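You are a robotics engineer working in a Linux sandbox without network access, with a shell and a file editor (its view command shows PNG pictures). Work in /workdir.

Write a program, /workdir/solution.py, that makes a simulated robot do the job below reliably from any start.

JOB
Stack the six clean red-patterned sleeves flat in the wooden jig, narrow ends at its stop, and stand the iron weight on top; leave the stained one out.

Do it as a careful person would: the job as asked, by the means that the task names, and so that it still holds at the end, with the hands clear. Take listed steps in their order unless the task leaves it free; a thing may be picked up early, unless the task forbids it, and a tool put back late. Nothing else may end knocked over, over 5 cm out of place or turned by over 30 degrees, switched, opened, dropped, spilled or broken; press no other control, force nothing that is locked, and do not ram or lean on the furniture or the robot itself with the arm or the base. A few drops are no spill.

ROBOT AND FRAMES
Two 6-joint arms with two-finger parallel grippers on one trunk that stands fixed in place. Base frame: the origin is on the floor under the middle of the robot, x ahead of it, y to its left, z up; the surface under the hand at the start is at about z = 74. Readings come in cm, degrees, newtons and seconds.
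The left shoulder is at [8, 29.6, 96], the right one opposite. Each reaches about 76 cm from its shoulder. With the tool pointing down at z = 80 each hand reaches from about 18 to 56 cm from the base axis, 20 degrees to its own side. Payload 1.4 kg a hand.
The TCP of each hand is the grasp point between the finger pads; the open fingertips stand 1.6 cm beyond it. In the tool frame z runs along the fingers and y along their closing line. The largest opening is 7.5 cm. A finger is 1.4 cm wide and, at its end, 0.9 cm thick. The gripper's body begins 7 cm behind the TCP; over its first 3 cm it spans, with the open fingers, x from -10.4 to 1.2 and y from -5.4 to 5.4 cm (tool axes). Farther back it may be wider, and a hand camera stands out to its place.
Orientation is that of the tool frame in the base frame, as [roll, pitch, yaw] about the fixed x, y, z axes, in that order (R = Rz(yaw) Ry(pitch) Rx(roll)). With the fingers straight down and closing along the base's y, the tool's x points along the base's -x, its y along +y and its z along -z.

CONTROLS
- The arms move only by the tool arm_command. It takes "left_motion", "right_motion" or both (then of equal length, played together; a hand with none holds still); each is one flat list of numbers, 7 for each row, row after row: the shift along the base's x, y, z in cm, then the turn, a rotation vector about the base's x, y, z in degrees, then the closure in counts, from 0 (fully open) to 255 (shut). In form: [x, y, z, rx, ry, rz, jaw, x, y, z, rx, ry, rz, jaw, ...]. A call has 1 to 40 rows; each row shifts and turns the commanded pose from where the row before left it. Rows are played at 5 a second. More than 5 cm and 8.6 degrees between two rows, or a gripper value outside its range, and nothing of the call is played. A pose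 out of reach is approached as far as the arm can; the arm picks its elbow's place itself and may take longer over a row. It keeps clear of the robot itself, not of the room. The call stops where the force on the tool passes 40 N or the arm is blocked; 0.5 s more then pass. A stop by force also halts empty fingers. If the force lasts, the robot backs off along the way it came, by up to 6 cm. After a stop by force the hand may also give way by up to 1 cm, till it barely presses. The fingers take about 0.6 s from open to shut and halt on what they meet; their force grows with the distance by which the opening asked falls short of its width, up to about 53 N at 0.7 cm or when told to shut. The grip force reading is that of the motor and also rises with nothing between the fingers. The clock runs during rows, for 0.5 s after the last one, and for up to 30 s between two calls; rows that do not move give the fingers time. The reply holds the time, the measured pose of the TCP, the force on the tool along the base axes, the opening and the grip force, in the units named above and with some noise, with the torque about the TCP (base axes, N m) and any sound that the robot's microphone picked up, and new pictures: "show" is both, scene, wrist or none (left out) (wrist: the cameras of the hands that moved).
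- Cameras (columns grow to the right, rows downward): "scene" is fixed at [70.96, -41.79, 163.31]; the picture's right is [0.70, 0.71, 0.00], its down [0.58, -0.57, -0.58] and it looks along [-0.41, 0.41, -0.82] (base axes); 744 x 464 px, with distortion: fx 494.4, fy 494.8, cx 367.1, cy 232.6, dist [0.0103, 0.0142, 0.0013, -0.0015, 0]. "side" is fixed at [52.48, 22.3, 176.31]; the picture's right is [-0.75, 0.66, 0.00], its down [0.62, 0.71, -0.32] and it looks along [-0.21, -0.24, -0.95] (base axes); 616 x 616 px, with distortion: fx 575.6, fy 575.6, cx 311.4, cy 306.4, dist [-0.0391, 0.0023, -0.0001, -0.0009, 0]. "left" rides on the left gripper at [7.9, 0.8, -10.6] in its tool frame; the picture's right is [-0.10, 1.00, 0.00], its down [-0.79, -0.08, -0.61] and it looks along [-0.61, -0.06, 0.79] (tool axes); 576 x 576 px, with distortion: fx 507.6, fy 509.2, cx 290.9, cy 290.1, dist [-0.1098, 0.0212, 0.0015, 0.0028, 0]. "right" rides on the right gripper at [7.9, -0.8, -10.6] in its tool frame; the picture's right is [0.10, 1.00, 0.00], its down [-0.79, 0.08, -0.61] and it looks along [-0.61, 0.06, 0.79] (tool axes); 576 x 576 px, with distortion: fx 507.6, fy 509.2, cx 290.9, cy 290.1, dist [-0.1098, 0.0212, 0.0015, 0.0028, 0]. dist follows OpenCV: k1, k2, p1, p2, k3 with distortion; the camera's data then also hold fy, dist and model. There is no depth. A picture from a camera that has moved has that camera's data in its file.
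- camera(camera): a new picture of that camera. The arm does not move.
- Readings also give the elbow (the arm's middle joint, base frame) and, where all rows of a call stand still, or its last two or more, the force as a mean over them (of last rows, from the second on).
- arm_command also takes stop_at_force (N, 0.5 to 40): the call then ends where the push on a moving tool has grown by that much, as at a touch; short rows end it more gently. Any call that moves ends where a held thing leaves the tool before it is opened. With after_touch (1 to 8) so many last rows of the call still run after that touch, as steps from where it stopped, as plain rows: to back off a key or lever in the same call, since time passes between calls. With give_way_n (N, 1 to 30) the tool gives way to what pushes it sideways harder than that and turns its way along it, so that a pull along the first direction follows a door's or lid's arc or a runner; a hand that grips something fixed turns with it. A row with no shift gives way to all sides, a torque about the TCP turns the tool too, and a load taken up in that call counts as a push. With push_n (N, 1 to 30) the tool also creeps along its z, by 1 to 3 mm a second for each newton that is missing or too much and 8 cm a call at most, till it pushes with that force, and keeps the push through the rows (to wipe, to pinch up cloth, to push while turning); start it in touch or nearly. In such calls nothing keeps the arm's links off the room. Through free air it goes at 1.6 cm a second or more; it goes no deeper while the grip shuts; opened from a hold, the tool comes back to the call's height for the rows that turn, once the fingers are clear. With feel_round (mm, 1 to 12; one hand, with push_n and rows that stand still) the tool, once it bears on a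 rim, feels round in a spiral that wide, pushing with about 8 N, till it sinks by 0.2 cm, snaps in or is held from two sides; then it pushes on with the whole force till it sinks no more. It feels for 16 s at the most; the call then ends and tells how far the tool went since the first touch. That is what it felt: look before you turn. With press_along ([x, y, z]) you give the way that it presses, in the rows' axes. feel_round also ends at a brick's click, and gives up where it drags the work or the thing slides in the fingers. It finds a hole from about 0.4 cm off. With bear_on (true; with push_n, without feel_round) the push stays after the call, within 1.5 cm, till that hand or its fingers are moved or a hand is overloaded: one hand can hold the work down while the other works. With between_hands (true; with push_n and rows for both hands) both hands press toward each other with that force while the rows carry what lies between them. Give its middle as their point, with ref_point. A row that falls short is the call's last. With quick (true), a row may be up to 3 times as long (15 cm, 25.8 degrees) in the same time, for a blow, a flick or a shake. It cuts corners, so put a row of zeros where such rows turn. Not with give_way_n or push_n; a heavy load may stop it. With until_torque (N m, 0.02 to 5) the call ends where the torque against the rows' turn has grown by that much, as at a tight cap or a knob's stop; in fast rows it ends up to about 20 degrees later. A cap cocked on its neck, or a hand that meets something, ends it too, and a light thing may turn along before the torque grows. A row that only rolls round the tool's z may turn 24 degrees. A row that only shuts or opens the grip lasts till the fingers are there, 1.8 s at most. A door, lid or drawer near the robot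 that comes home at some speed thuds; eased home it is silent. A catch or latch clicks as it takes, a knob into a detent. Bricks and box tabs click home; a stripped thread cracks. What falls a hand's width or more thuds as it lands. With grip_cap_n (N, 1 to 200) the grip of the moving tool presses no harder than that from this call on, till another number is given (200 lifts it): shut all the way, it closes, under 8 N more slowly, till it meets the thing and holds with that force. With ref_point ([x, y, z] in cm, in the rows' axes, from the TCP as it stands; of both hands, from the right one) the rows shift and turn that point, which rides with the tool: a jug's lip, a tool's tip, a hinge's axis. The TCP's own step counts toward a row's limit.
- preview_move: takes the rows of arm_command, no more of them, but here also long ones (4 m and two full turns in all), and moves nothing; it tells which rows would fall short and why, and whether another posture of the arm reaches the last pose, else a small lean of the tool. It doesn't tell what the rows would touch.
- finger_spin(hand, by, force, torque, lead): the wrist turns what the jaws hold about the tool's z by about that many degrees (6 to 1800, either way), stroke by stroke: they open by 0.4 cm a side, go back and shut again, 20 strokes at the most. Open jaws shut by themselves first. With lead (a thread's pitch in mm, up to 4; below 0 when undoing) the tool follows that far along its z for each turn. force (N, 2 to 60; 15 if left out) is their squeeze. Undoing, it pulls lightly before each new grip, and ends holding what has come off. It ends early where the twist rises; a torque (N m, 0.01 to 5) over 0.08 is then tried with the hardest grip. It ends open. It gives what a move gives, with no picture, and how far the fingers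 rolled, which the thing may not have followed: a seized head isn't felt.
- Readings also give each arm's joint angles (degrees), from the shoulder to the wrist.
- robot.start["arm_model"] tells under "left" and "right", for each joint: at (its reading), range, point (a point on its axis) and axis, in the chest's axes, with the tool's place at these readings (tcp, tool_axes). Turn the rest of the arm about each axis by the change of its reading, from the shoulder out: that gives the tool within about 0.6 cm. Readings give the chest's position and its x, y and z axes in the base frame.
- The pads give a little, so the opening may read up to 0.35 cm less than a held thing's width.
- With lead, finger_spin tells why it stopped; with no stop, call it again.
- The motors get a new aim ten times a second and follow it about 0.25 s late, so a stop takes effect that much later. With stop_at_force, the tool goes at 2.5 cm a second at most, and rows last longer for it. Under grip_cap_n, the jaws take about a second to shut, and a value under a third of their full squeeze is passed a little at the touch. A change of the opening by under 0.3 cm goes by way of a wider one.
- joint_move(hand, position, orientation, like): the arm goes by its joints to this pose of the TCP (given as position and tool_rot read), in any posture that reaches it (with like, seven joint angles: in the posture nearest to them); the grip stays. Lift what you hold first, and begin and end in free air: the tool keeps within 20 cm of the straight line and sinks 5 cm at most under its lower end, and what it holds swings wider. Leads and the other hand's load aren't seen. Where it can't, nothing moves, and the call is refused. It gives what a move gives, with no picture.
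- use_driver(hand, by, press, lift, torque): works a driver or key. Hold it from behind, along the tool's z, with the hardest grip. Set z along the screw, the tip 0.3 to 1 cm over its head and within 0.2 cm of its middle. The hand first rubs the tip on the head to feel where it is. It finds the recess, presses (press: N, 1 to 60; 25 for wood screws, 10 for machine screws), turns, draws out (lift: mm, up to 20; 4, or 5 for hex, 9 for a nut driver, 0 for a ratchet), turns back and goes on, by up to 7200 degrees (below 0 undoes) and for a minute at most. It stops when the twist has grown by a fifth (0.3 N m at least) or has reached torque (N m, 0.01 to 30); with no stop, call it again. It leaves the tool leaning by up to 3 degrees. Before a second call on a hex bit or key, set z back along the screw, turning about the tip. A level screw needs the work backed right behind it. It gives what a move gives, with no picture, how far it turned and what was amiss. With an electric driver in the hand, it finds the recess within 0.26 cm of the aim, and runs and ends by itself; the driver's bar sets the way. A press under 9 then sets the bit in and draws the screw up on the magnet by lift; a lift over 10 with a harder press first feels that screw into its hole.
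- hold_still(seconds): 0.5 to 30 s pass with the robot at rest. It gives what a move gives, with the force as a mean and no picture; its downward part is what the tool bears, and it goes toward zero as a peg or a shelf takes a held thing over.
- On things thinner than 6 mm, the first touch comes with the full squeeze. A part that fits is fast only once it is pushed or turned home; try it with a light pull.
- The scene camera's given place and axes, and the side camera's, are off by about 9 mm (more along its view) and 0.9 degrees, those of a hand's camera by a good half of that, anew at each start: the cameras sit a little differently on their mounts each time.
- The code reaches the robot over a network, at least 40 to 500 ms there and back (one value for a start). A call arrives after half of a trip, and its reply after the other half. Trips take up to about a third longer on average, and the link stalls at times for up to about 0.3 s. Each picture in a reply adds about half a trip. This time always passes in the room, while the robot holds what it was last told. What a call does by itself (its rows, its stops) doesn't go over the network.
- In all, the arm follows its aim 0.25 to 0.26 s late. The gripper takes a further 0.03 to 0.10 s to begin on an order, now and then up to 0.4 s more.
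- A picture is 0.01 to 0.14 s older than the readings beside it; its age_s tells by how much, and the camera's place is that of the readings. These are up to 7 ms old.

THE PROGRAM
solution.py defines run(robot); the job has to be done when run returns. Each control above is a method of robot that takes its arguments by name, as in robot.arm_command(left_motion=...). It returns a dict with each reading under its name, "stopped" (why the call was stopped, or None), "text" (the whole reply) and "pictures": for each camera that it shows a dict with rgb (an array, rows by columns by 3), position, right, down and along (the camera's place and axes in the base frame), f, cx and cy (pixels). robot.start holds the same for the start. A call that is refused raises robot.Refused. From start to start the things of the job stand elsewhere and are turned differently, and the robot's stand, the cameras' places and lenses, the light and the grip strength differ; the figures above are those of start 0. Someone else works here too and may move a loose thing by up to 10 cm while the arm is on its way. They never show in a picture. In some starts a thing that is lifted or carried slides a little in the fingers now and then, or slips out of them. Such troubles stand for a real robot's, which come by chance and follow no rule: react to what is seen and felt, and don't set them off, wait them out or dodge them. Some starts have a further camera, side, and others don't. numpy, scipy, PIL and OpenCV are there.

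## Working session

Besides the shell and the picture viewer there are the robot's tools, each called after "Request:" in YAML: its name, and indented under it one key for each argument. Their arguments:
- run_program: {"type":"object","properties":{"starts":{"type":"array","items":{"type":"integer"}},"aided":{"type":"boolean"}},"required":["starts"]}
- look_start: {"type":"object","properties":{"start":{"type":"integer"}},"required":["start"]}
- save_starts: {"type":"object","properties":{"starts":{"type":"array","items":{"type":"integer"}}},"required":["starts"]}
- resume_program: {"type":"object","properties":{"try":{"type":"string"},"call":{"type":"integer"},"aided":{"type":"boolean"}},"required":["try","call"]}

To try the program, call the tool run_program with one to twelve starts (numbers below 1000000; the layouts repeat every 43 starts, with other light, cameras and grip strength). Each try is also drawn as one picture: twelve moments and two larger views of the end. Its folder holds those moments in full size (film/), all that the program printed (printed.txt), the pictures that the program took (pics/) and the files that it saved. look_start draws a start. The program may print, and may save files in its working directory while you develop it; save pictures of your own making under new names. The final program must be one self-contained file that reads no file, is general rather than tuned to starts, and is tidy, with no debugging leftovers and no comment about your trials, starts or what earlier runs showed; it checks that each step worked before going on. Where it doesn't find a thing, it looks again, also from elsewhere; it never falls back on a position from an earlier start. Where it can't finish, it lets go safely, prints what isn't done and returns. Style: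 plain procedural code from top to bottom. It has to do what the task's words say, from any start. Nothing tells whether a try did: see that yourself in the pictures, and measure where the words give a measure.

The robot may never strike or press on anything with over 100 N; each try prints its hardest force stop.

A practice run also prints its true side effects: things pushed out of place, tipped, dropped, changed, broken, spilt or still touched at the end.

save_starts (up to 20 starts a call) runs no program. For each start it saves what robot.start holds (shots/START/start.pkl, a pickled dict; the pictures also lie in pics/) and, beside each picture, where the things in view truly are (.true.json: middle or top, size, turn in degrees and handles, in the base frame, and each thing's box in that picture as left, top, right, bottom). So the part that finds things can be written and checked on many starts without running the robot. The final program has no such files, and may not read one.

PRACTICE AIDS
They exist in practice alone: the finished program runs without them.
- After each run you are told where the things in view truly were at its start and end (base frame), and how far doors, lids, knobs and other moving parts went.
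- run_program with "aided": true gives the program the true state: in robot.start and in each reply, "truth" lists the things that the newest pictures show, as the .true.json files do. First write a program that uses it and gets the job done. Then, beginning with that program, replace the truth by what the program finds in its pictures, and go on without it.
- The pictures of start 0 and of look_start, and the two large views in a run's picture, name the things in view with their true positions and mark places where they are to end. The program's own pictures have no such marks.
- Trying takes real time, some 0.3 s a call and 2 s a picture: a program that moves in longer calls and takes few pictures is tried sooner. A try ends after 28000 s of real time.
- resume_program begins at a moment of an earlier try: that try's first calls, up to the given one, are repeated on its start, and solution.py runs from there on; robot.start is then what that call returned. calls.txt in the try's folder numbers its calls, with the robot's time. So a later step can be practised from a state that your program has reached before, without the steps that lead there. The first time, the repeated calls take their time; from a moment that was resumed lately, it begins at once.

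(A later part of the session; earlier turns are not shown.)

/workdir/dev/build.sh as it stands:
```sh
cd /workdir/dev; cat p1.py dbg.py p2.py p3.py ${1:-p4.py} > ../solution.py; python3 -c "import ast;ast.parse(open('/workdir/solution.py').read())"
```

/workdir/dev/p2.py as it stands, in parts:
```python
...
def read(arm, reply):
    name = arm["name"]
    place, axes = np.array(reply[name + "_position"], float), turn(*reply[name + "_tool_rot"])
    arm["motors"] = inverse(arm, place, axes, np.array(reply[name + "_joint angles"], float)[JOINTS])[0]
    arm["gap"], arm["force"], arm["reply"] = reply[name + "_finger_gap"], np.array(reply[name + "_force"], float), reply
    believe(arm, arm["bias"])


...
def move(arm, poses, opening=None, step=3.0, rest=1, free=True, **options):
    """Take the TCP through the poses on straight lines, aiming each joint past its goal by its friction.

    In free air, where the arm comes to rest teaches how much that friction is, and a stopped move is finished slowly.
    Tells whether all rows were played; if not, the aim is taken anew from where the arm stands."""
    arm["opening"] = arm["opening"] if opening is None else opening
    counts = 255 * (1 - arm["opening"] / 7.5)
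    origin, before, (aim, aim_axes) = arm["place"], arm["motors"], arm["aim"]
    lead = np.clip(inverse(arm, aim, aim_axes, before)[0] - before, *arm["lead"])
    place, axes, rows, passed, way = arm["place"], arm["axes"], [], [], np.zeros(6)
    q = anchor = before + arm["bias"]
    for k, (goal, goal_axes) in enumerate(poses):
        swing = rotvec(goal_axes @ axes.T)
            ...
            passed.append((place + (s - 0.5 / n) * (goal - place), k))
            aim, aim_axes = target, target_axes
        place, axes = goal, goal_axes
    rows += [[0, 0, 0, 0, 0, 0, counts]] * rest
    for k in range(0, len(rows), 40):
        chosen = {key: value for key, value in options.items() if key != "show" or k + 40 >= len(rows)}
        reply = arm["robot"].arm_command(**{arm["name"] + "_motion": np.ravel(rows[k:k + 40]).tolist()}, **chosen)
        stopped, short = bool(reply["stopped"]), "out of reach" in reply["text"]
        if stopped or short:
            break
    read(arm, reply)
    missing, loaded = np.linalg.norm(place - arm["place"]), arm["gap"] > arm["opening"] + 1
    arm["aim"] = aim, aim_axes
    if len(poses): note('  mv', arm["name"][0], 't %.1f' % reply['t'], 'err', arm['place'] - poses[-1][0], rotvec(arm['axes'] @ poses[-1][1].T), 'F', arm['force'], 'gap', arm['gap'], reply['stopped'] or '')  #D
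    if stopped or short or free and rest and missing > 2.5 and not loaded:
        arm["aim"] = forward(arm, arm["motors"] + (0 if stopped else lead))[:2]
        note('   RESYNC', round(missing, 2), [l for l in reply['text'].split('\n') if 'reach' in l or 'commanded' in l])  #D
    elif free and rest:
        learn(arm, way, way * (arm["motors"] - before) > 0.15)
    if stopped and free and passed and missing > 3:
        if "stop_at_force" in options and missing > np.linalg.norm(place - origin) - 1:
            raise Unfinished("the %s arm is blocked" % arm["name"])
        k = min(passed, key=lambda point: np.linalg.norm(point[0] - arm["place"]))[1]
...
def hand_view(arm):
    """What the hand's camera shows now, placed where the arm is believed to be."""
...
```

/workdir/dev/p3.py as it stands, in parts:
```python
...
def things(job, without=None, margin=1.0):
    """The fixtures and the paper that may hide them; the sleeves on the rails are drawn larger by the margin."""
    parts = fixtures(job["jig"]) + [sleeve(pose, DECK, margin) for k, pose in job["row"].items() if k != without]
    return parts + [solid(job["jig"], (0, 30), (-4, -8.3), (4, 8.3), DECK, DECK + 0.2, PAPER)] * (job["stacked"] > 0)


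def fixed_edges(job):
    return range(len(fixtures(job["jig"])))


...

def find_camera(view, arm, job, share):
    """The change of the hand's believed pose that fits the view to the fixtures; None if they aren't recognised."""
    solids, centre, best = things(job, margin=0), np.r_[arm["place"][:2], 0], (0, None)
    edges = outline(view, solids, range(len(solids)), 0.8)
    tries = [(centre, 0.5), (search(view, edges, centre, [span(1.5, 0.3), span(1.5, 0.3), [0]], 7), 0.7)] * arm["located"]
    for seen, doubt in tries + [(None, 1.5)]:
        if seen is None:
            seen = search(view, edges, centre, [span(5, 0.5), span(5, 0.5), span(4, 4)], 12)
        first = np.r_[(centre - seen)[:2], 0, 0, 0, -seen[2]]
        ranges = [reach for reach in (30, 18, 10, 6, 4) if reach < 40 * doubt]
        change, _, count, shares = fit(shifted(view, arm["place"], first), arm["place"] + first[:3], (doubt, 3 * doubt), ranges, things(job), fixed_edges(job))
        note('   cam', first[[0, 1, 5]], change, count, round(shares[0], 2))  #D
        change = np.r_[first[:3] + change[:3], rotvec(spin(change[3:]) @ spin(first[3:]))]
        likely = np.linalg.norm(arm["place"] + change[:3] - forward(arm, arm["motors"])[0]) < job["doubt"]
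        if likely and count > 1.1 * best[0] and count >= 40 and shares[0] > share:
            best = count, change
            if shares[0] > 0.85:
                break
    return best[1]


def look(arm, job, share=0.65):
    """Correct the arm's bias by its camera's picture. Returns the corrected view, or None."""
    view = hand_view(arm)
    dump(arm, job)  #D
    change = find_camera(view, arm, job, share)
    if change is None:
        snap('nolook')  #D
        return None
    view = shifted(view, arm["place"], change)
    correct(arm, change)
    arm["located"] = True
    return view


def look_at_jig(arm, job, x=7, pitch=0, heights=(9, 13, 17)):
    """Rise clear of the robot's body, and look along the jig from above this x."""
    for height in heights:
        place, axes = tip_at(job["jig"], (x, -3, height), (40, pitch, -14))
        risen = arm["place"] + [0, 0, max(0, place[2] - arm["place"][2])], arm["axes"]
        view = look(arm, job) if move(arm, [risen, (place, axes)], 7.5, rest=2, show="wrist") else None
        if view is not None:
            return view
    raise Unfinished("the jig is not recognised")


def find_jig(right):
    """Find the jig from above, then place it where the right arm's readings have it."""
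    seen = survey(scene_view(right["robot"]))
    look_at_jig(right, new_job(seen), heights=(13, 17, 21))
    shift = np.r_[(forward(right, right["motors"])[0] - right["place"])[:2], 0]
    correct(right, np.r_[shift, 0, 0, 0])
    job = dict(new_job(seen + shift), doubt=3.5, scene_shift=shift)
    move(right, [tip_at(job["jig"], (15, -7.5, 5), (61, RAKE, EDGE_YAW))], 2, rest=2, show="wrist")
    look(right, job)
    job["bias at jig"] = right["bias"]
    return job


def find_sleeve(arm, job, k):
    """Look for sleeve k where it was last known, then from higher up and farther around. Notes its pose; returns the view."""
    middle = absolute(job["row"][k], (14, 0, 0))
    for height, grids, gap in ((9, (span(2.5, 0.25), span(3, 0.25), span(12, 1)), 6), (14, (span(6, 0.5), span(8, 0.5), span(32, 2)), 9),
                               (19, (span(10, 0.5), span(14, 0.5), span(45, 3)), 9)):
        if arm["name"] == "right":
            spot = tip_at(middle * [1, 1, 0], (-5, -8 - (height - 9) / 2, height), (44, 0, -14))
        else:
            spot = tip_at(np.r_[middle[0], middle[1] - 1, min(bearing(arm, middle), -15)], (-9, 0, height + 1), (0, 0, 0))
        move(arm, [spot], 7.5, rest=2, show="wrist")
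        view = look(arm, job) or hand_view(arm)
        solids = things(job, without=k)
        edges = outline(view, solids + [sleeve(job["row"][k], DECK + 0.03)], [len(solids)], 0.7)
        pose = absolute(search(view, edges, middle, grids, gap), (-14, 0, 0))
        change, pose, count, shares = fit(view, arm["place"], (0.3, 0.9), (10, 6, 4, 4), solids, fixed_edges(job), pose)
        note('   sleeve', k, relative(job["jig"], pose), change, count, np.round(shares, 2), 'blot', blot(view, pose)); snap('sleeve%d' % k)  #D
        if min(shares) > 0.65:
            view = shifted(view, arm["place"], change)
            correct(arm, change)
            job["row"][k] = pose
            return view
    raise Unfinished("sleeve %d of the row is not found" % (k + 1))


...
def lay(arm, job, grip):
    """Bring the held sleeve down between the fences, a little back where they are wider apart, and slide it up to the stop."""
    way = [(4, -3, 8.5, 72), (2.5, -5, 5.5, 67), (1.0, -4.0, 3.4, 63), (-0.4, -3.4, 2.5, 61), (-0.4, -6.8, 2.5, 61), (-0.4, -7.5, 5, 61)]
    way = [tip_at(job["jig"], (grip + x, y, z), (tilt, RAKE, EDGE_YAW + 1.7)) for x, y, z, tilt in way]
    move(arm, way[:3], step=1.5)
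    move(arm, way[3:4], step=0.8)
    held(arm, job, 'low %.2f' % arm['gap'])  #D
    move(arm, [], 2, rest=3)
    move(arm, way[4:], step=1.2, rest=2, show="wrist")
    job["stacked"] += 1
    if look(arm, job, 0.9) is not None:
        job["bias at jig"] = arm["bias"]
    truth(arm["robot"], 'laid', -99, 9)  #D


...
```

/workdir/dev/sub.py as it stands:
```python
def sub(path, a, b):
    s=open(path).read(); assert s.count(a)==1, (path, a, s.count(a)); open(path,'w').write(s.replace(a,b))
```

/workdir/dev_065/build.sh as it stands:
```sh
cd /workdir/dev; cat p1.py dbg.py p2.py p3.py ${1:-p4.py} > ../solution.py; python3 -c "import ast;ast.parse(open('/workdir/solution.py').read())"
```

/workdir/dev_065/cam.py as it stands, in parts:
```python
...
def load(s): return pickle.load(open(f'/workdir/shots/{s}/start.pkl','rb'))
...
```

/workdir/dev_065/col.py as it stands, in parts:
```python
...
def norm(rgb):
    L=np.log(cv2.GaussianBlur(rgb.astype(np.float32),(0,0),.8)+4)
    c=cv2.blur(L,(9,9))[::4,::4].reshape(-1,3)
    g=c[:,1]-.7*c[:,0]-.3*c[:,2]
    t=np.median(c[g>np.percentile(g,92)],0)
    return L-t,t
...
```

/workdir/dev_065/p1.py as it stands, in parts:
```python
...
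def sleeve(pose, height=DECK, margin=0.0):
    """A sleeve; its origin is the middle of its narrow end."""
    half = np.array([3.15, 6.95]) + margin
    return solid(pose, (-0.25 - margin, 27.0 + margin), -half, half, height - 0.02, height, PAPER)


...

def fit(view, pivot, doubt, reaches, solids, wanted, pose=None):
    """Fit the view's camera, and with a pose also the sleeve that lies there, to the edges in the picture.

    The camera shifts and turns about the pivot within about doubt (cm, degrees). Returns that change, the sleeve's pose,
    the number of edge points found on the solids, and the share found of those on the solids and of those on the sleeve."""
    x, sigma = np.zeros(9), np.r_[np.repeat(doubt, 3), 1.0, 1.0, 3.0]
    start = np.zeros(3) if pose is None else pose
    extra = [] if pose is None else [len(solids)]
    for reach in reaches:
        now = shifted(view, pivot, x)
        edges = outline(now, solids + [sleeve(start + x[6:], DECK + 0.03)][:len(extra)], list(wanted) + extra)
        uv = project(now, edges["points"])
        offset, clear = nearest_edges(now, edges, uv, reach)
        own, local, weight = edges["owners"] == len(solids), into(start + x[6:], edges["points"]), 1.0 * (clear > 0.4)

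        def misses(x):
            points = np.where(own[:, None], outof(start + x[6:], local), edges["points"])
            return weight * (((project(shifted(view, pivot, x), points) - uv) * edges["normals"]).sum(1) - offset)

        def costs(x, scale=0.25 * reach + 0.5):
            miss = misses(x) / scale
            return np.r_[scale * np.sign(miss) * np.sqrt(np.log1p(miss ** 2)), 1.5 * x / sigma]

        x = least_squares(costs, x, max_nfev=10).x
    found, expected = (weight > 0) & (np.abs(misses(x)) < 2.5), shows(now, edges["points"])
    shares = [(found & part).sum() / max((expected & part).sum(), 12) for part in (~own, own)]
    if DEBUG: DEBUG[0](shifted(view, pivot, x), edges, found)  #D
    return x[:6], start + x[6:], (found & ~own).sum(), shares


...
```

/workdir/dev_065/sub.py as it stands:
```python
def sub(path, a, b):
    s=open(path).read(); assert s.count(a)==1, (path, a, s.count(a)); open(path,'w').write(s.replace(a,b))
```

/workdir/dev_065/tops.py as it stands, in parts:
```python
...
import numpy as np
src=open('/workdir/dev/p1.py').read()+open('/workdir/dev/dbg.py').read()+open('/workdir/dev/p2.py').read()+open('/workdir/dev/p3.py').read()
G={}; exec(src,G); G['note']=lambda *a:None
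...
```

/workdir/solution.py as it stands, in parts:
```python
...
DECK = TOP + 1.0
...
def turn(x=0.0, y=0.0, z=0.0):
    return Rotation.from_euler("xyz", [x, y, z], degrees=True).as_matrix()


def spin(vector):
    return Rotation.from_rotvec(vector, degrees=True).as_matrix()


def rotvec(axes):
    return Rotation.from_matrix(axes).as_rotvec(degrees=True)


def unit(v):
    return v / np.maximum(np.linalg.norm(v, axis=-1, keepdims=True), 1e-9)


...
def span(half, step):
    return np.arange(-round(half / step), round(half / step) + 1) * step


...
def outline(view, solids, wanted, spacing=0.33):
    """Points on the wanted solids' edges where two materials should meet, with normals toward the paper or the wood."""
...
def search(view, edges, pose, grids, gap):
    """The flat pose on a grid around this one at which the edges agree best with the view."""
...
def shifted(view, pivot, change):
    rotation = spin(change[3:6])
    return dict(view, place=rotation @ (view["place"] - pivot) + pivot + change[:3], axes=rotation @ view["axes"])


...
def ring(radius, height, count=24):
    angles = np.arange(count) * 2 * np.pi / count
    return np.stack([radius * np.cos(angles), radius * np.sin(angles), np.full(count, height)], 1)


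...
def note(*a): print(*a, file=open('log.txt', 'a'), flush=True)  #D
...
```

```bash
cd /workdir; for f in runs/065_*/log.txt runs/070_*/log.txt; do echo "$f $(grep -v dump $f | awk '/SLEEVE/{exit} /cam/{printf "%s |", substr($0,7)}')" | sed 's/  */ /g' | cut -c6-260; done
```

```text
065_start43/log.txt [2.5 0. 4. ] [-4.61 -0.57 -0.24 1.66 -6.04 1.79] 184 0.93 | [ 0. 0. -0.] [ 0.44 0.47 0.13 -0.6 0.91 0.85] 105 0.81 | [-0.6 0.6 -0. ] [ 1.03 -0.13 0.13 -0.6 0.9 0.84] 105 0.81 | [-0.5 0.5 -0. ] [ 1.01 -0.07 0.18 -0.69 1.1 1.03] 105 0.81
065_start44/log.txt [-0.5 -2. -0. ] [ 0.3 1.03 -0.64 -1.85 -1.8 -0.26] 191 0.95 | [ 0. 0. -0.] [ 0.52 0.5 -0.74 0.68 0.09 -0.17] 111 1.03 |
065_start45/log.txt [ 0. -1. 4.] [ 1.3 1.62 -0.76 -2.31 -0.12 -1.07] 171 0.92 | [ 0. 0. -0.] [ 0.17 0.39 0.24 -0.81 -0.13 0.33] 104 0.91 |
065_start46/log.txt [ 0. 0. -4.] [ 1.72 0.26 -1.04 -0.11 0.43 1.89] 174 0.9 | [ 0. 0. -0.] [ 0.49 0.39 -0.05 -0.36 0.36 0.28] 93 0.82 | [-0.3 0.3 -0. ] [ 1.14 0.12 -0.18 0.08 0.63 0.58] 92 0.87 | [-0.5 0.5 -0. ] [ 4.4 -0.3 -0.47 2.41 5.24 5.48] 87 0.84 |
065_start47/log.txt [-0.5 -1. 4. ] [ 0.6 1.62 -0.86 -2.43 -1.2 -3.07] 191 0.91 | [ 0. 0. -0.] [ 0.17 0.31 0.24 -0.67 0.16 -0.04] 110 0.89 |
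065_start48/log.txt [1. 0. 4.] [-1.14 0.66 -0.55 -0.5 -2.16 -1.8 ] 181 0.95 | [ 0. 0. -0.] [ 0.3 0.58 0. -0.36 0.48 0.54] 111 0.91 |
065_start51/log.txt [-0.5 0.5 -4. ] [ 0.03 -0.82 -0.03 1.63 0.13 1.57] 175 0.94 | [ 0. 0. -0.] [ 0.44 0.63 -0.02 -0.06 0.27 0.31] 99 0.93 |
065_start52/log.txt [-1. -4. 4.] [ 0.47 2.2 -0.81 -2.42 -1.05 -3.69] 211 0.95 | [ 0. 0. -0.] [ 0.32 0.35 -0.11 -0.52 0.38 -0.01] 115 0.91 |
065_start56/log.txt [ 2.5 0. -0. ] [-1.9 -0.26 -0.26 -0.02 -3.83 -0.36] 175 0.95 | [ 0. 0. -0.] [ 0.57 0.28 -0.6 -0.31 0.53 0.29] 101 0.92 |
065_start57/log.txt [ 1. 2.5 -0. ] [-2.04 -0.72 0.2 1.01 -2.26 -0.09] 168 0.97 | [ 0. 0. -0.] [ 0.18 0.33 -0.63 0.34 -0.17 -0.15] 119 0.94 |
065_start58/log.txt [-4. -1.5 4. ] [ 3.53 3.15 -1.36 -4.17 0.7 -4.5 ] 190 0.93 | [ 0. 0. -0.] [ 0.48 0.69 0.57 -0.11 -0.19 -0.29] 106 0.91 |
065_start62/log.txt [-5. -1. -4.] [ 2.71 0.87 -1.29 -0.86 0.9 0.38] 134 0.48 | [-5. -1. -4.] [ 5.33 0.2 -0.41 0.59 6.05 1.23] 198 0.95 | [ 0. 0. -0.] [ 0.49 0.46 0.85 -0.68 -0.18 -0.07] 112 0.88 |
070_start101/log.txt [-5. -5. 4.] [ -3.37 4.91 -4.06 -5.45 -10.62 -8.6 ] 128 0.42 | [-4. -5. 4.] [ 2.96 3.34 -1.25 -4.07 1.2 -5.37] 204 0.95 | [ 0. 0. -0.] [ 0.2 0.45 0.22 -0.73 -1. -1.04] 110 0.9 |
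070_start46/log.txt [ 1.5 -0.5 -0. ] [-0.25 0.43 -0.32 0.12 0.28 -2.03] 168 0.89 | [ 0. 0. -0.] [ 0.46 0.56 -0.47 0.15 0.83 0.56] 101 0.94 |
070_start51/log.txt [-0.5 0.5 -4. ] [ 0.04 -0.8 -0.01 1.58 0.2 1.61] 176 0.93 | [ 0. 0. -0.] [ 0.42 0.62 -0.05 -0.01 0.3 0.38] 100 0.93 |
070_start55/log.txt [ 1.5 0. -0. ] [-0.29 0.58 -0.41 -1.05 -0.84 -1.8 ] 170 0.88 | [ 0. 0. -0.] [ 0.25 0.47 -0.48 -0.07 0.21 0.72] 108 0.95 |
070_start58/log.txt [-3.5 -1.5 4. ] [ 3.19 3.12 -1.25 -4.04 0.8 -4.3 ] 202 0.93 | [ 0. 0. -0.] [ 0.31 0.74 0.51 -0.35 -0.06 -0.2 ] 106 0.9 |
070_start59/log.txt [-3.5 -2. 4. ] [ 3.83 1.89 -1.09 -2.64 1.27 -0.9 ] 180 0.93 | [ 0. 0. -0.] [ 0.43 0.69 0.49 -0.47 -0.33 -0.37] 104 0.93 |
070_start63/log.txt [-0.5 -3. 4. ] [ 0.65 1.28 -0.7 -0.89 0.16 -2.6 ] 184 0.95 | [ 0. 0. -0.] [ 0.32 0.41 0.36 -0.66 -0.3 -0.56] 106 0.91 |
070_start72/log.txt [ 0. -0.5 -0. ] [-0.8 0.26 -0.35 -0.54 -1.88 -0.57] 196 0.92 | [ 0. 0. -0.] [ 0.13 0.5 -0.54 0.09 -0.08 0.13] 125 0.89 |
070_start89/log.txt [ 2. -2.5 -4. ] [ 0.45 0.27 -0.38 -0.53 0.57 -0.21] 182 0.95 | [ 0. 0. -0.] [ 0.47 0.32 -0.76 -0.21 -0.22 -0.57] 120 0.93 |
070_start94/log.txt [ 2.5 0.5 -4. ] [ 0.33 -1.33 -0.08 1.83 0.16 2.52] 164 0.94 | [ 0. 0. -0.] [ 0.44 0.52 0.14 -0.17 0.27 0.48] 105 0.95 |
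```

```bash
cd /workdir; python3 - <<'E'
import sys; sys.path.insert(0,'dev')
from sub import sub
sub('dev/p3.py','''def find_camera(view, arm, job, share):
    """The change of the hand's believed pose that fits the view to the fixtures; None if they aren't recognised."""
    solids, centre, best = things(job, margin=0), np.r_[arm["place"][:2], 0], (0, None)
    edges = outline(view, solids, range(len(solids)), 0.8)
    tries = [(centre, 0.5), (search(view, edges, centre, [span(1.5, 0.3), span(1.5, 0.3), [0]], 7), 0.7)] * arm["located"]
    for seen, doubt in tries + [(None, 1.5)]:
        if seen is None:
            seen = search(view, edges, centre, [span(5, 0.5), span(5, 0.5), span(4, 4)], 12)
        first = np.r_[(centre - seen)[:2], 0, 0, 0, -seen[2]]
''','''def find_camera(view, arm, job, share, widest):
    """The change of the hand's believed pose that fits the view to the fixtures; None if they aren't recognised.

    It is sought ever farther off, up to the widest room."""
    solids, centre, best = things(job, margin=0), np.r_[arm["place"][:2], 0], (0, None)
    edges = outline(view, solids, range(len(solids)), 0.8)
    for room, step, yaw, gap, doubt in ((0, 1, 0, 7, 0.5), (1.5, 0.3, 0, 7, 0.7), (5, 0.5, 4, 12, 1.5), (9, 0.6, 8, 12, 1.5)):
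        if room > widest or room < 5 and not arm["located"]:
            continue
        seen = search(view, edges, centre, [span(room, step), span(room, step), span(yaw, 4)], gap)
        first = np.r_[(centre - seen)[:2], 0, 0, 0, -seen[2]]
''')
sub('dev/p3.py','''def look(arm, job, share=0.65):''','''def look(arm, job, share=0.65, widest=9):''')
sub('dev/p3.py','''    change = find_camera(view, arm, job, share)''','''    change = find_camera(view, arm, job, share, widest)''')
sub('dev/p3.py','''    look(right, job)
    job["bias at jig"]''','''    look(right, job, widest=1.5)
    job["bias at jig"]''')
sub('dev/p3.py','''    if look(arm, job, 0.9) is not None:''','''    if look(arm, job, 0.87, widest=0) is not None:''')
sub('dev/p3.py','''def look_at_jig(arm, job, x=7,''','''def look_at_jig(arm, job, x=8,''')
sub('dev/p2.py','''        if stopped or short:
            break
    read(arm, reply)
''','''        if stopped or short:
            break
    if short and "body" in reply["text"] and reply[arm["name"] + "_position"][2] > DECK + 6:
        reply = arm["robot"].arm_command(**{arm["name"] + "_motion": [3, 0, 0, 0, 0, 0, counts] + [0, 0, 0, 0, 0, 0, counts] * 2})
        note('   BACKOFF', reply['text'][-150:])  #D
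    read(arm, reply)
''')
sub('dev/p2.py','''    Tells whether all rows were played; if not, the aim is taken anew from where the arm stands."""''','''    Tells whether all rows were played; if not, the hand steps away from the robot's body if that was in the way, and the aim is taken anew."""''')
E
sh dev/build.sh
cat > dev/firstlook.py <<'E'
import sys,glob,pickle,os,time
sys.path.insert(0,'/workdir'); os.chdir('/tmp')
import numpy as np
import solution as S
out=[]
S.note=lambda *a: out.append(' '.join(str(x) for x in a[1:]))
for d in sorted(glob.glob('/workdir/runs/065_*')+glob.glob('/workdir/runs/070_*')):
    for f in sorted(glob.glob(d+'/d*.pkl')):
        arm,job=pickle.load(open(f,'rb'))
        if arm['located'] or 'jig' not in job: continue
        view=S.hand_view(arm); out.clear(); t=time.process_time()
        c=S.find_camera(view,arm,job,0.65,9)
        print(d[-11:],f[-7:],arm['name'][0],None if c is None else c,'%.1fs'%(time.process_time()-t),' | '.join(o[:20]+o[-9:] for o in out))
E
python3 dev/firstlook.py
```

```text
065_start43 d01.pkl r [-2.11 -0.57 -0.24  1.45 -6.1   5.79] 0.4s [2.5 0.  4. ] [-4.61 184 0.93
065_start43 d12.pkl l [-0.98 -2.73 -0.14 -2.84 -4.31  1.03] 0.5s [ 0.5 -2.  -0. ] [-1 241 0.92
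065_start44 d01.pkl r [-0.2  -0.97 -0.64 -1.85 -1.8  -0.26] 0.4s [-0.5 -2.  -0. ] [ 0 191 0.95
065_start44 d12.pkl l None 1.6s [ 0.5  1.5 -4. ] [ 0 164 0.57 | [ 0.6  1.2 -4. ] [ 0 161 0.55
065_start44 d13.pkl l [-0.07  0.58 -0.16  0.78 -0.87 -0.05] 0.3s [ 0.  -0.5 -0. ] [-0 246 0.98
065_start45 d01.pkl r [ 1.3   0.62 -0.76 -2.31 -0.04  2.93] 0.4s [ 0. -1.  4.] [ 1.3  171 0.92
065_start45 d12.pkl l [-0.02  3.14 -0.79  3.07 -0.39  4.32] 0.5s [0. 3. 4.] [-0.02  0] 62 1.02
065_start46 d01.pkl r [ 1.72  0.26 -1.04 -0.12  0.42 -2.11] 0.4s [ 0.  0. -4.] [ 1.72] 174 0.9
065_start46 d13.pkl l [-1.58 -0.55  0.07 -3.6  -2.1   0.53] 0.5s [-0.5 -3.  -0. ] [-1 232 1.04
065_start47 d01.pkl r [ 0.1   0.62 -0.86 -2.47 -1.12  0.93] 0.4s [-0.5 -1.   4. ] [ 0 191 0.91
065_start47 d12.pkl l [-0.11  0.83 -0.05  2.04  0.99 -0.68] 0.5s [-1.   1.5 -0. ] [ 0 148 1.02
065_start48 d01.pkl r [-0.14  0.66 -0.55 -0.58 -2.14  2.2 ] 0.3s [1. 0. 4.] [-1.14  0 181 0.95
065_start48 d12.pkl l [-0.1   0.52 -0.46  1.67  1.17  0.21] 0.3s [-0.5  1.  -0. ] [ 0 154 1.03
065_start51 d01.pkl r [-0.47 -0.32 -0.03  1.62  0.19 -2.42] 0.4s [-0.5  0.5 -4. ] [ 0 175 0.94
065_start51 d15.pkl l [-0.37 -1.64 -0.43 -1.35 -0.33  2.75] 0.5s [-0.5 -0.5  4. ] [ 0 201 0.97
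065_start52 d01.pkl r [-0.53 -1.8  -0.81 -2.46 -0.97  0.3 ] 0.4s [-1. -4.  4.] [ 0.47 211 0.95
065_start52 d12.pkl l [ 0.05 -0.83 -0.22  1.16  0.85 -1.57] 0.5s [ 0.  1. -4.] [ 0.05 176 1.01
065_start56 d01.pkl r [ 0.6  -0.26 -0.26 -0.02 -3.83 -0.36] 0.3s [ 2.5  0.  -0. ] [-1 175 0.95
065_start56 d12.pkl l [-0.   -1.03 -0.14 -0.67 -0.18 -0.1 ] 0.5s [ 0.  -0.5 -0. ] [-0 194 1.01
065_start57 d01.pkl r [-1.04  1.78  0.2   1.01 -2.26 -0.09] 0.3s [ 1.   2.5 -0. ] [-2 168 0.97
065_start57 d12.pkl l [ 0.37 -1.79 -0.19 -2.12 -0.74 -1.59] 0.3s [ 0.5 -1.  -0. ] [-0 224 1.01
065_start58 d01.pkl r [-0.47  1.65 -1.36 -4.14  0.84 -0.5 ] 0.3s [-4.  -1.5  4. ] [ 3 190 0.93
065_start58 d12.pkl l [-0.65  0.94  0.03 -0.78  1.75  1.67] 0.4s [-1.5  1.   4. ] [ 0 136 1.03
065_start62 d01.pkl r None 0.9s [-5. -1. -4.] [ 2.71 134 0.48 | [-5.4 -1.2 -4. ] [ 3 135 0.49
065_start62 d02.pkl r [ 0.33 -0.8  -0.41  0.38  6.07 -2.77] 0.3s [-5. -1. -4.] [ 5.33 198 0.95
065_start62 d13.pkl l [-0.48 -0.7  -0.41 -4.43  2.14 -0.88] 0.3s [-1.  -0.5 -0. ] [ 0 315 0.94
70_start101 d01.pkl r None 1.4s [-5. -5.  4.] [ -3.3 128 0.42 | [-4.8 -4.8  4. ] [-0 133 0.49
70_start101 d02.pkl r [-1.04 -1.66 -1.25 -4.02  1.34 -1.37] 0.4s [-4. -5.  4.] [ 2.96 204 0.95
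70_start101 d13.pkl l [ 0.02  0.95 -0.02 -0.09  2.6  -0.27] 0.5s [-0.5  1.5 -0. ] [ 0 148 1.05
070_start46 d01.pkl r [ 1.25 -0.07 -0.32  0.12  0.28 -2.03] 0.4s [ 1.5 -0.5 -0. ] [-0 168 0.89
070_start46 d12.pkl l [-1.02 -0.14  0.06 -3.62 -2.17  0.51] 0.5s [ 0.  -2.5 -0. ] [-1 225 1.04
070_start51 d01.pkl r [-0.46 -0.3  -0.01  1.57  0.25 -2.39] 0.4s [-0.5  0.5 -4. ] [ 0 176 0.93
070_start51 d12.pkl l [-0.44 -1.74 -0.46 -1.5  -0.36  2.76] 0.5s [-0.5 -0.5  4. ] [ 0 196 0.97
070_start55 d01.pkl r [ 1.21  0.58 -0.41 -1.05 -0.84 -1.8 ] 0.4s [ 1.5  0.  -0. ] [-0 170 0.88
070_start55 d12.pkl l [ 0.36 -0.66 -0.23 -0.08 -2.69 -2.53] 0.5s [ 1.5 -1.  -4. ] [-1 272 1.02
070_start58 d01.pkl r [-0.31  1.62 -1.25 -4.01  0.94 -0.31] 0.4s [-3.5 -1.5  4. ] [ 3 202 0.93
070_start58 d13.pkl l [-0.82  1.47  0.11 -0.52  1.79  1.77] 0.5s [-1.5  1.5  4. ] [ 0 142 1.03
070_start59 d01.pkl r [ 0.33 -0.11 -1.09 -2.59  1.36  3.1 ] 0.5s [-3.5 -2.   4. ] [ 3 180 0.93
070_start59 d12.pkl l [ 0.3  -0.35 -0.31 -0.85  0.91 -5.21] 0.5s [-0.5  1.  -4. ] [ 0 220 0.98
070_start63 d01.pkl r [ 0.15 -1.72 -0.7  -0.88  0.19  1.4 ] 0.4s [-0.5 -3.   4. ] [ 0 184 0.95
070_start63 d12.pkl l [ 0.48  1.61 -0.28  1.82 -0.44 -0.27] 0.5s [ 0.5  1.5 -0. ] [-0] 86 1.02
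070_start72 d01.pkl r [-0.8  -0.24 -0.35 -0.54 -1.88 -0.57] 0.4s [ 0.  -0.5 -0. ] [-0 196 0.92
070_start72 d13.pkl l [-0.07  0.9  -0.72 -0.66  0.95 -0.96] 0.5s [-0.5  0.5 -0. ] [ 0 149 1.06
070_start89 d01.pkl r [ 2.45 -2.23 -0.38 -0.55  0.56 -4.21] 0.4s [ 2.  -2.5 -4. ] [ 0 182 0.95
070_start89 d12.pkl l [ 0.74 -0.74 -0.25 -3.59 -3.43 -1.97] 0.5s [ 2.  -1.5 -4. ] [-1 222 1.01
070_start94 d01.pkl r [ 2.83 -0.83 -0.08  1.82  0.22 -1.48] 0.4s [ 2.5  0.5 -4. ] [ 0 164 0.94
070_start94 d12.pkl l [-0.41 -0.06 -0.46 -2.17  0.15  2.28] 0.5s [ 0.  0. -0.] [-0.41 170 1.06
```

```bash
cd /workdir; python3 - <<'E'
import sys; sys.path.insert(0,'dev')
from sub import sub
sub('dev/p3.py','''    It is sought ever farther off, up to the widest room."""
    solids, centre, best = things(job, margin=0), np.r_[arm["place"][:2], 0], (0, None)
    edges = outline(view, solids, range(len(solids)), 0.8)
    for room, step, yaw, gap, doubt in ((0, 1, 0, 7, 0.5), (1.5, 0.3, 0, 7, 0.7), (5, 0.5, 4, 12, 1.5), (9, 0.6, 8, 12, 1.5)):
        if room > widest or room < 5 and not arm["located"]:
            continue
        seen = search(view, edges, centre, [span(room, step), span(room, step), span(yaw, 4)], gap)
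        first = np.r_[(centre - seen)[:2], 0, 0, 0, -seen[2]]
''','''    It is sought ever farther off, up to the widest room, and at last with the hand tilted each way."""
    solids, centre, best = things(job, margin=0), np.r_[arm["place"][:2], 0], (0, None)
    edges = outline(view, solids, range(len(solids)), 0.8)
    tries = [(0, 1, 0, 7, 0.5, np.zeros(3)), (1.5, 0.3, 0, 7, 0.7, np.zeros(3))] * arm["located"]
    for room, step, yaw, gap, doubt, tilt in tries + [(5, 0.5, 4, 12, 1.5, tilt) for tilt in (np.zeros(3), *ring(5, 0, 6))]:
        if room > widest or tilt.any() and best[0]:
            break
        seen = search(shifted(view, arm["place"], np.r_[0, 0, 0, tilt]), edges, centre, [span(room, step), span(room, step), span(yaw, 4)], gap)
        first = np.r_[(centre - seen)[:2], 0, rotvec(turn(z=-seen[2]) @ spin(tilt))]
''')
sub('dev/p3.py','widest=9','widest=5')
E
sh dev/build.sh
cat > dev/firstlook2.py <<'E'
import sys,glob,pickle,os,time
sys.path.insert(0,'/workdir'); os.chdir('/tmp')
import numpy as np
import solution as S
from multiprocessing import Pool
out=[]
S.note=lambda *a: out.append(a)
def one(f):
    arm,job=pickle.load(open(f,'rb'))
    view=S.hand_view(arm); out.clear()
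    c=S.find_camera(view,arm,job,0.65,5)
    res=[f[14:25],arm['name'][0],len(out),None if c is None else c.round(1)]
    if c is None: return res
    good=S.shifted(view,arm['place'],c); place=arm['place']+c[:3]
    rng=np.random.default_rng(1); tr=[]
    for k in range(6):
        e=np.r_[S.unit(rng.normal(size=3))*[2,2,1],S.unit(rng.normal(size=3))*8]
        v=S.shifted(good,place,e); a=dict(arm,place=place+e[:3]); out.clear()
        c2=S.find_camera(v,a,dict(job,doubt=99),0.65,5)
        if c2 is None: tr.append('X'); continue
        w=S.shifted(v,a['place'],c2)
        d=np.linalg.norm(w['place']-good['place']); r=np.linalg.norm(S.rotvec(w['axes']@good['axes'].T))
        tr.append(('%d'%len(out))+('' if d<0.7 and r<1.5 else '!(%.1f,%.1f,%.2f)'%(d,r,out[-1][-1])))
    return res+tr
fs=[]
for d in sorted(glob.glob('/workdir/runs/065_*')+glob.glob('/workdir/runs/070_*')):
    for f in sorted(glob.glob(d+'/d*.pkl'))[:16]:
        arm,job=pickle.load(open(f,'rb'))
        if not arm['located'] and 'jig' in job: fs.append(f)
with Pool(os.cpu_count()) as p:
    for r in p.imap(one,fs): print(*r)
E
nproc; OMP_NUM_THREADS=1 python3 dev/firstlook2.py
```

```text
2
065_start43 r 1 [-2.1 -0.6 -0.2  1.4 -6.1  5.8] 2 1 1 1 1 2
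065_start43 l 1 [-1.  -2.7 -0.1 -2.8 -4.3  1. ] 1!(3.5,0.5,1.00) 1 1!(1.3,0.3,0.87) 1!(1.4,0.1,1.01) 1!(3.1,0.4,1.03) 1!(0.9,0.1,0.85)
065_start44 r 1 [-0.2 -1.  -0.6 -1.9 -1.8 -0.3] 1 1 1 1 1 1
065_start44 l 2 [ 0.7 -0.8 -0.2  3.2  0.4 -2.1] 2!(1.4,0.1,1.05) 1!(1.2,0.1,0.84) 1!(2.0,0.0,0.76) 1!(0.7,0.1,1.00) 2!(0.7,0.1,1.00) 1!(1.9,0.0,0.77)
065_start44 l 1 [-0.1  0.6 -0.2  0.8 -0.9 -0.1] 1 1 1 1 1 1
065_start45 r 1 [ 1.3  0.6 -0.8 -2.3 -0.   2.9] 2 1 1 1 1 1
065_start45 l 1 [-0.   3.1 -0.8  3.1 -0.4  4.3] 1!(0.8,1.4,1.02) 1!(3.8,0.6,0.84) 1!(5.2,0.5,0.66) 1!(1.6,0.2,1.02) 1!(1.1,1.7,1.03) 1!(4.8,0.7,0.73)
065_start46 r 1 [ 1.7  0.3 -1.  -0.1  0.4 -2.1] 1 1 1 1 1 1
065_start46 l 1 [-1.6 -0.5  0.1 -3.6 -2.1  0.5] 2 1 1 1 2 1
065_start47 r 1 [ 0.1  0.6 -0.9 -2.5 -1.1  0.9] 1 1 1 1 1 1
065_start47 l 1 [-0.1  0.8 -0.1  2.   1.  -0.7] 1!(1.1,1.4,0.98) 1!(1.7,0.1,0.87) 1!(2.2,0.1,0.82) 1!(0.9,0.2,1.03) 2 1!(1.9,0.0,0.87)
065_start48 r 1 [-0.1  0.7 -0.6 -0.6 -2.1  2.2] 2 1 1 1 1 1
065_start48 l 1 [-0.1  0.5 -0.5  1.7  1.2  0.2] 1 1 1 1 1 1
065_start51 r 1 [-0.5 -0.3 -0.   1.6  0.2 -2.4] 2 1 1 1 1 1
065_start51 l 1 [-0.4 -1.6 -0.4 -1.4 -0.3  2.8] 1!(3.2,0.2,1.02) 1!(1.0,0.0,0.86) 1!(2.2,0.0,0.74) 1 1!(3.3,0.2,1.02) 1!(1.7,0.1,0.78)
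065_start52 r 1 [-0.5 -1.8 -0.8 -2.5 -1.   0.3] 1 1 1 1 1 1
065_start52 l 1 [ 0.1 -0.8 -0.2  1.2  0.9 -1.6] 1!(1.5,0.2,1.02) 1!(2.4,0.2,0.76) 1!(3.6,0.0,0.65) 1 1!(1.7,0.1,1.01) 1!(3.2,0.2,0.69)
065_start56 r 1 [ 0.6 -0.3 -0.3 -0.  -3.8 -0.4] 1 1 1 1 1 1
065_start56 l 1 [-0.  -1.  -0.1 -0.7 -0.2 -0.1] 1 1 1 1 1 1!(2.9,0.1,0.71)
065_start57 r 1 [-1.   1.8  0.2  1.  -2.3 -0.1] 1 1 1 1 1 1
065_start57 l 1 [ 0.4 -1.8 -0.2 -2.1 -0.7 -1.6] 1!(1.6,1.0,0.70) 1 1!(2.0,0.3,0.73) 1!(1.4,0.3,1.01) 1!(1.7,1.0,0.71) 1!(1.9,0.5,0.71)
065_start58 r 1 [-0.5  1.7 -1.4 -4.1  0.8 -0.5] 1 1 1 1 1 1
065_start58 l 1 [-0.6  0.9  0.  -0.8  1.8  1.7] 1!(2.8,0.6,1.04) 1!(1.0,0.1,0.94) 1!(2.2,0.1,0.82) 1!(1.2,0.3,1.02) 1!(3.0,0.7,1.04) 1!(1.7,0.1,0.84)
065_start62 r 3 [ 0.4 -0.8 -0.3  0.4  6.2 -2.5] 1 1 1 1 1 1
065_start62 r 1 [ 0.3 -0.8 -0.4  0.4  6.1 -2.8] 1 1 1 1 1 1
065_start62 l 1 [-0.5 -0.7 -0.4 -4.4  2.1 -0.9] 1 1 1 1 1 1
070_start10 r 2 [-1.  -1.6 -1.3 -4.   1.4 -1.5] 1 1 1 1 1 1
070_start10 r 1 [-1.  -1.7 -1.2 -4.   1.3 -1.4] 1 1 1 1 1 1
070_start10 l 1 [ 0.   0.9 -0.  -0.1  2.6 -0.3] 1!(2.6,1.5,1.02) 1!(1.5,0.1,0.85) 1!(1.7,0.1,0.78) 1!(0.7,0.1,1.04) 1!(2.1,1.5,0.99) 1!(1.3,0.1,0.81)
070_start46 r 1 [ 1.3 -0.1 -0.3  0.1  0.3 -2. ] 1 1 1 1 1 1
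070_start46 l 1 [-1.  -0.1  0.1 -3.6 -2.2  0.5] 1!(3.2,0.7,0.80) 1 1 1 1!(3.6,0.6,0.77) 1
070_start51 r 1 [-0.5 -0.3 -0.   1.6  0.3 -2.4] 2 1 1 1 1 1
070_start51 l 1 [-0.4 -1.7 -0.5 -1.5 -0.4  2.8] 1!(3.6,0.3,0.99) 1!(1.2,0.0,0.85) 1!(2.5,0.0,0.73) 1 1!(3.2,0.2,1.00) 1!(1.8,0.1,0.77)
070_start55 r 1 [ 1.2  0.6 -0.4 -1.  -0.8 -1.8] 1 1 1 1 1 1
070_start55 l 1 [ 0.4 -0.7 -0.2 -0.1 -2.7 -2.5] 1!(3.8,0.3,0.71) 1 1 1 1!(3.8,0.3,0.71) 1
070_start58 r 1 [-0.3  1.6 -1.3 -4.   0.9 -0.3] 1 1 1 1 1 1
070_start58 l 1 [-0.8  1.5  0.1 -0.5  1.8  1.8] 1!(2.8,0.3,1.04) 1!(1.3,0.1,0.92) 1!(2.0,0.3,0.81) 1!(0.7,0.1,1.03) 1!(2.1,1.8,1.02) 1!(1.8,0.1,0.89)
070_start59 r 1 [ 0.3 -0.1 -1.1 -2.6  1.4  3.1] 1 1 1 1 1 1
070_start59 l 1 [ 0.3 -0.4 -0.3 -0.8  0.9 -5.2] 1!(3.1,0.3,1.03) 1!(1.8,0.1,0.82) 1!(2.7,0.0,0.72) 1 1!(2.5,0.4,1.02) 1!(2.5,0.1,0.76)
070_start63 r 1 [ 0.2 -1.7 -0.7 -0.9  0.2  1.4] 1 1 1 1 1 1
070_start63 l 1 [ 0.5  1.6 -0.3  1.8 -0.4 -0.3] 1!(1.7,1.1,1.03) 1!(2.2,0.3,0.92) 1!(3.5,0.4,0.77) 1 1!(1.9,1.2,1.03) 1!(3.4,0.3,0.75)
070_start72 r 1 [-0.8 -0.2 -0.4 -0.5 -1.9 -0.6] 1 1 1 1 1 1
070_start72 l 1 [-0.1  0.9 -0.7 -0.7  0.9 -1. ] 1!(1.9,1.1,1.04) 1!(2.3,0.1,0.99) 1!(3.5,0.1,0.81) 1 1!(2.0,1.1,1.05) 1!(3.0,0.1,0.86)
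070_start89 r 1 [ 2.4 -2.2 -0.4 -0.5  0.6 -4.2] 1 1 1 1 1 1
070_start89 l 1 [ 0.7 -0.7 -0.2 -3.6 -3.4 -2. ] 1 1 1 1 1 1
070_start94 r 1 [ 2.8 -0.8 -0.1  1.8  0.2 -1.5] 1 1 1 1 1 1
070_start94 l 1 [-0.4 -0.1 -0.5 -2.2  0.1  2.3] 1!(2.5,0.2,1.02) 1!(1.5,0.2,1.01) 1!(2.8,0.2,0.86) 1 1!(2.1,0.3,1.03) 1!(2.4,0.2,0.89)
```

```bash
cd /workdir; python3 - <<'E'
import sys; sys.path.insert(0,'dev')
from sub import sub
sub('dev/p1.py','''def fit(view, pivot, doubt, reaches, solids, wanted, pose=None):''','''def fit(view, pivot, doubt, reaches, solids, wanted, first=(0,) * 6, pose=None):''')
sub('dev/p1.py','''    The camera shifts and turns about the pivot within about doubt (cm, degrees). Returns that change, the sleeve's pose,
    the number of edge points found on the solids, and the share found of those on the solids and of those on the sleeve."""
    x, sigma = np.zeros(9),''','''    From a first guess on, the camera shifts and turns about the pivot within about doubt (cm, degrees). Returns that change, the
    sleeve's pose, the number of edge points found on the solids, and the share found of those on the solids and on the sleeve."""
    x, sigma = np.r_[first, np.zeros(3)],''')
sub('dev/p3.py','''fit(shifted(view, arm["place"], first), arm["place"] + first[:3], (doubt, 3 * doubt), ranges, things(job), fixed_edges(job))''','''fit(view, arm["place"], (doubt, 3 * doubt), ranges, things(job), fixed_edges(job), first)''')
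sub('dev/p3.py','''        change = np.r_[first[:3] + change[:3], rotvec(spin(change[3:]) @ spin(first[3:]))]
''','')
sub('dev/p3.py','''solids, fixed_edges(job), pose)''','''solids, fixed_edges(job), pose=pose)''')
E
sh dev/build.sh; sed -i 's/\*\[2,2,1\]/*[1,1,0.7]/' dev/firstlook2.py; OMP_NUM_THREADS=1 python3 dev/firstlook2.py
```

```text
065_start43 r 1 [-2.1 -0.6 -0.2  1.5 -6.1  5.8] 2 1 1 1 1 4
065_start43 l 1 [-1.  -0.4 -0.1 -2.9 -4.3  1. ] 1 1 1!(0.9,0.2,1.02) 1!(0.8,0.1,1.02) 1!(1.1,0.0,1.00) 1!(1.4,0.2,1.00)
065_start44 r 1 [-0.2 -1.  -0.6 -1.9 -1.8 -0.3] 1 1 1 1 1 1
065_start44 l 2 [ 0.7 -0.8 -0.2  3.2  0.4 -2.1] 2 1 1!(1.3,0.1,0.85) 1!(1.3,0.1,0.85) 2!(1.2,0.1,0.85) 1!(1.6,0.0,0.80)
065_start44 l 1 [-0.1  0.6 -0.2  0.8 -0.9 -0. ] 1 1 1 1 1 1
065_start45 r 1 [ 1.3  0.6 -0.8 -2.3 -0.   2.9] 1 1 1 1 1 1
065_start45 l 1 [ 0.1 -0.4 -0.7  3.   0.2  4.2] 1 1 1!(1.0,0.5,0.75) 1!(1.0,0.3,0.77) 1!(0.9,0.1,0.76) 1!(1.4,0.6,0.70)
065_start46 r 1 [ 1.7  0.3 -1.  -0.1  0.4 -2.1] 1 1 1 1 1 1
065_start46 l 1 [-1.6 -0.5  0.1 -3.7 -2.   0.5] 2 1 1 1 2 1
065_start47 r 1 [ 0.1  0.6 -0.9 -2.5 -1.1  0.9] 1 1 1 1 1 1
065_start47 l 1 [-0.1 -0.8 -0.1  2.   1.  -0.7] 2 1 1!(1.2,0.5,0.96) 1 2 1
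065_start48 r 1 [-0.1  0.7 -0.6 -0.6 -2.1  2.2] 1 1 1 1 1 1
065_start48 l 1 [-0.1  0.4 -0.4  1.8  1.1  0.2] 1 1 1 1 1 1
065_start51 r 1 [-0.5 -0.3 -0.   1.6  0.2 -2.4] 1 1 1 1 1 1
065_start51 l 1 [-0.4 -0.9 -0.4 -1.3 -0.3  2.8] 1 1!(0.7,0.1,0.97) 1!(1.5,0.1,0.87) 1!(1.4,0.1,0.88) 1!(1.5,0.2,0.86) 1!(1.8,0.1,0.85)
065_start52 r 1 [-0.5 -1.8 -0.8 -2.5 -1.   0.3] 1 1 1 1 1 1
065_start52 l 1 [ 0.  -2.  -0.2  1.2  0.8 -1.5] 1!(0.9,0.1,0.76) 1!(1.7,0.1,0.71) 1!(2.4,0.1,0.65) 1!(2.3,0.1,0.66) 2!(2.3,0.2,0.66) X
065_start56 r 1 [ 0.6 -0.3 -0.3 -0.  -3.8 -0.4] 1 1 1 1 1 1
065_start56 l 1 [ 0.  -1.  -0.1 -0.7 -0.2 -0.1] 1 1 1 1 1 1
065_start57 r 1 [-1.   1.8  0.2  1.  -2.3 -0.1] 1 1 1 1 1 1
065_start57 l 1 [ 0.4 -0.9 -0.2 -2.3 -0.7 -1.7] 2 1 1!(1.2,0.1,0.90) 1!(1.2,0.0,0.91) 2!(2.8,0.5,0.68) 1!(1.7,0.1,0.88)
065_start58 r 1 [-0.4  1.6 -1.4 -4.1  0.9 -0.5] 1 1 1 1 1 1
065_start58 l 1 [-0.6 -0.1 -0.  -0.9  1.7  1.6] 1!(1.3,0.2,1.02) 1 1 1 1 1!(0.9,0.2,0.84)
065_start62 r 3 [ 0.4 -0.8 -0.3  0.4  6.2 -2.5] 1 1 1 1 1 1
065_start62 r 1 [ 0.5 -0.8 -0.4  0.4  6.3 -2.7] 1 1 1 1 1 1
065_start62 l 1 [-0.5 -0.7 -0.4 -4.4  2.1 -0.9] 1 1 1 1 1 1
070_start10 r 3 [-1.  -1.6 -1.3 -4.1  1.4 -1.4] 1 1 1 1 1 1
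070_start10 r 1 [-1.2 -1.6 -1.1 -4.6  1.2 -1.2] 1 1 1 1 1 1
070_start10 l 1 [ 0.  -0.6 -0.1 -0.1  2.5 -0.2] 2 1 1!(0.8,0.3,0.85) 1!(0.8,0.3,0.84) 2!(0.9,0.2,0.83) 1!(1.3,0.6,0.83)
070_start46 r 1 [ 1.3 -0.1 -0.3  0.1  0.3 -2. ] 1 1 1 1 1 1
070_start46 l 1 [-1.   0.   0.  -3.8 -2.1  0.5] 1!(3.2,0.4,0.80) 1 1 1 1!(4.0,0.3,0.80) 1
070_start51 r 1 [-0.5 -0.3 -0.   1.6  0.3 -2.4] 1 1 1 1 1 1
070_start51 l 1 [-0.4 -0.9 -0.5 -1.5 -0.4  2.8] 1 1!(0.7,0.1,0.98) 1!(1.7,0.0,0.87) 1!(1.6,0.1,0.88) 1!(1.7,0.3,0.85) 1!(1.9,0.0,0.83)
070_start55 r 1 [ 1.2  0.6 -0.4 -1.  -0.8 -1.8] 1 1 1 1 1 1
070_start55 l 1 [ 0.4 -0.6 -0.2 -0.1 -2.7 -2.5] 1!(3.9,0.2,0.72) 1 1 1 1!(4.0,0.2,0.71) 1
070_start58 r 1 [-0.3  1.6 -1.3 -4.   0.9 -0.3] 1 1 1 1 1 1
070_start58 l 1 [-0.8 -0.1  0.  -0.8  1.7  1.6] 2!(1.1,0.1,1.03) 1 1 1 2 1!(0.9,0.4,0.85)
070_start59 r 1 [ 0.3 -0.1 -1.1 -2.6  1.3  3.1] 1 1 1 1 1 1
070_start59 l 1 [ 0.3 -1.5 -0.3 -0.8  0.9 -5.2] 1 1!(1.0,0.1,0.78) 1!(1.8,0.1,0.73) 1!(1.7,0.0,0.73) 1!(1.8,0.0,0.73) 1!(2.1,0.2,0.72)
070_start63 r 1 [ 0.1 -1.7 -0.7 -0.9  0.2  1.4] 1 1 1 1 1 1
070_start63 l 1 [ 0.5 -0.3 -0.3  1.5 -0.2 -0.3] 1!(1.0,0.3,1.03) 1 1!(0.7,0.1,0.87) 1 1 1!(1.1,0.1,0.83)
070_start72 r 1 [-0.8 -0.2 -0.4 -0.5 -1.9 -0.6] 1 1 1 1 1 1
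070_start72 l 1 [-0.1  0.3 -0.7 -0.5  0.9 -1. ] 1!(1.6,0.6,1.06) 1!(1.0,0.1,1.06) 1 1 1 1
070_start89 r 1 [ 2.4 -2.2 -0.4 -0.6  0.5 -4.2] 1 1 1 1 1 1
070_start89 l 1 [ 0.7 -0.7 -0.3 -3.6 -3.4 -2. ] 1!(2.4,0.3,0.81) 1 1 1 1!(1.9,0.4,0.80) 1
070_start94 r 1 [ 2.8 -0.8 -0.1  1.8  0.2 -1.5] 1 1 1 1 1 1
070_start94 l 1 [-0.4 -0.1 -0.5 -2.2  0.1  2.3] 1!(1.1,0.2,1.04) 1 1 1 1 1!(0.8,0.2,1.05)
```

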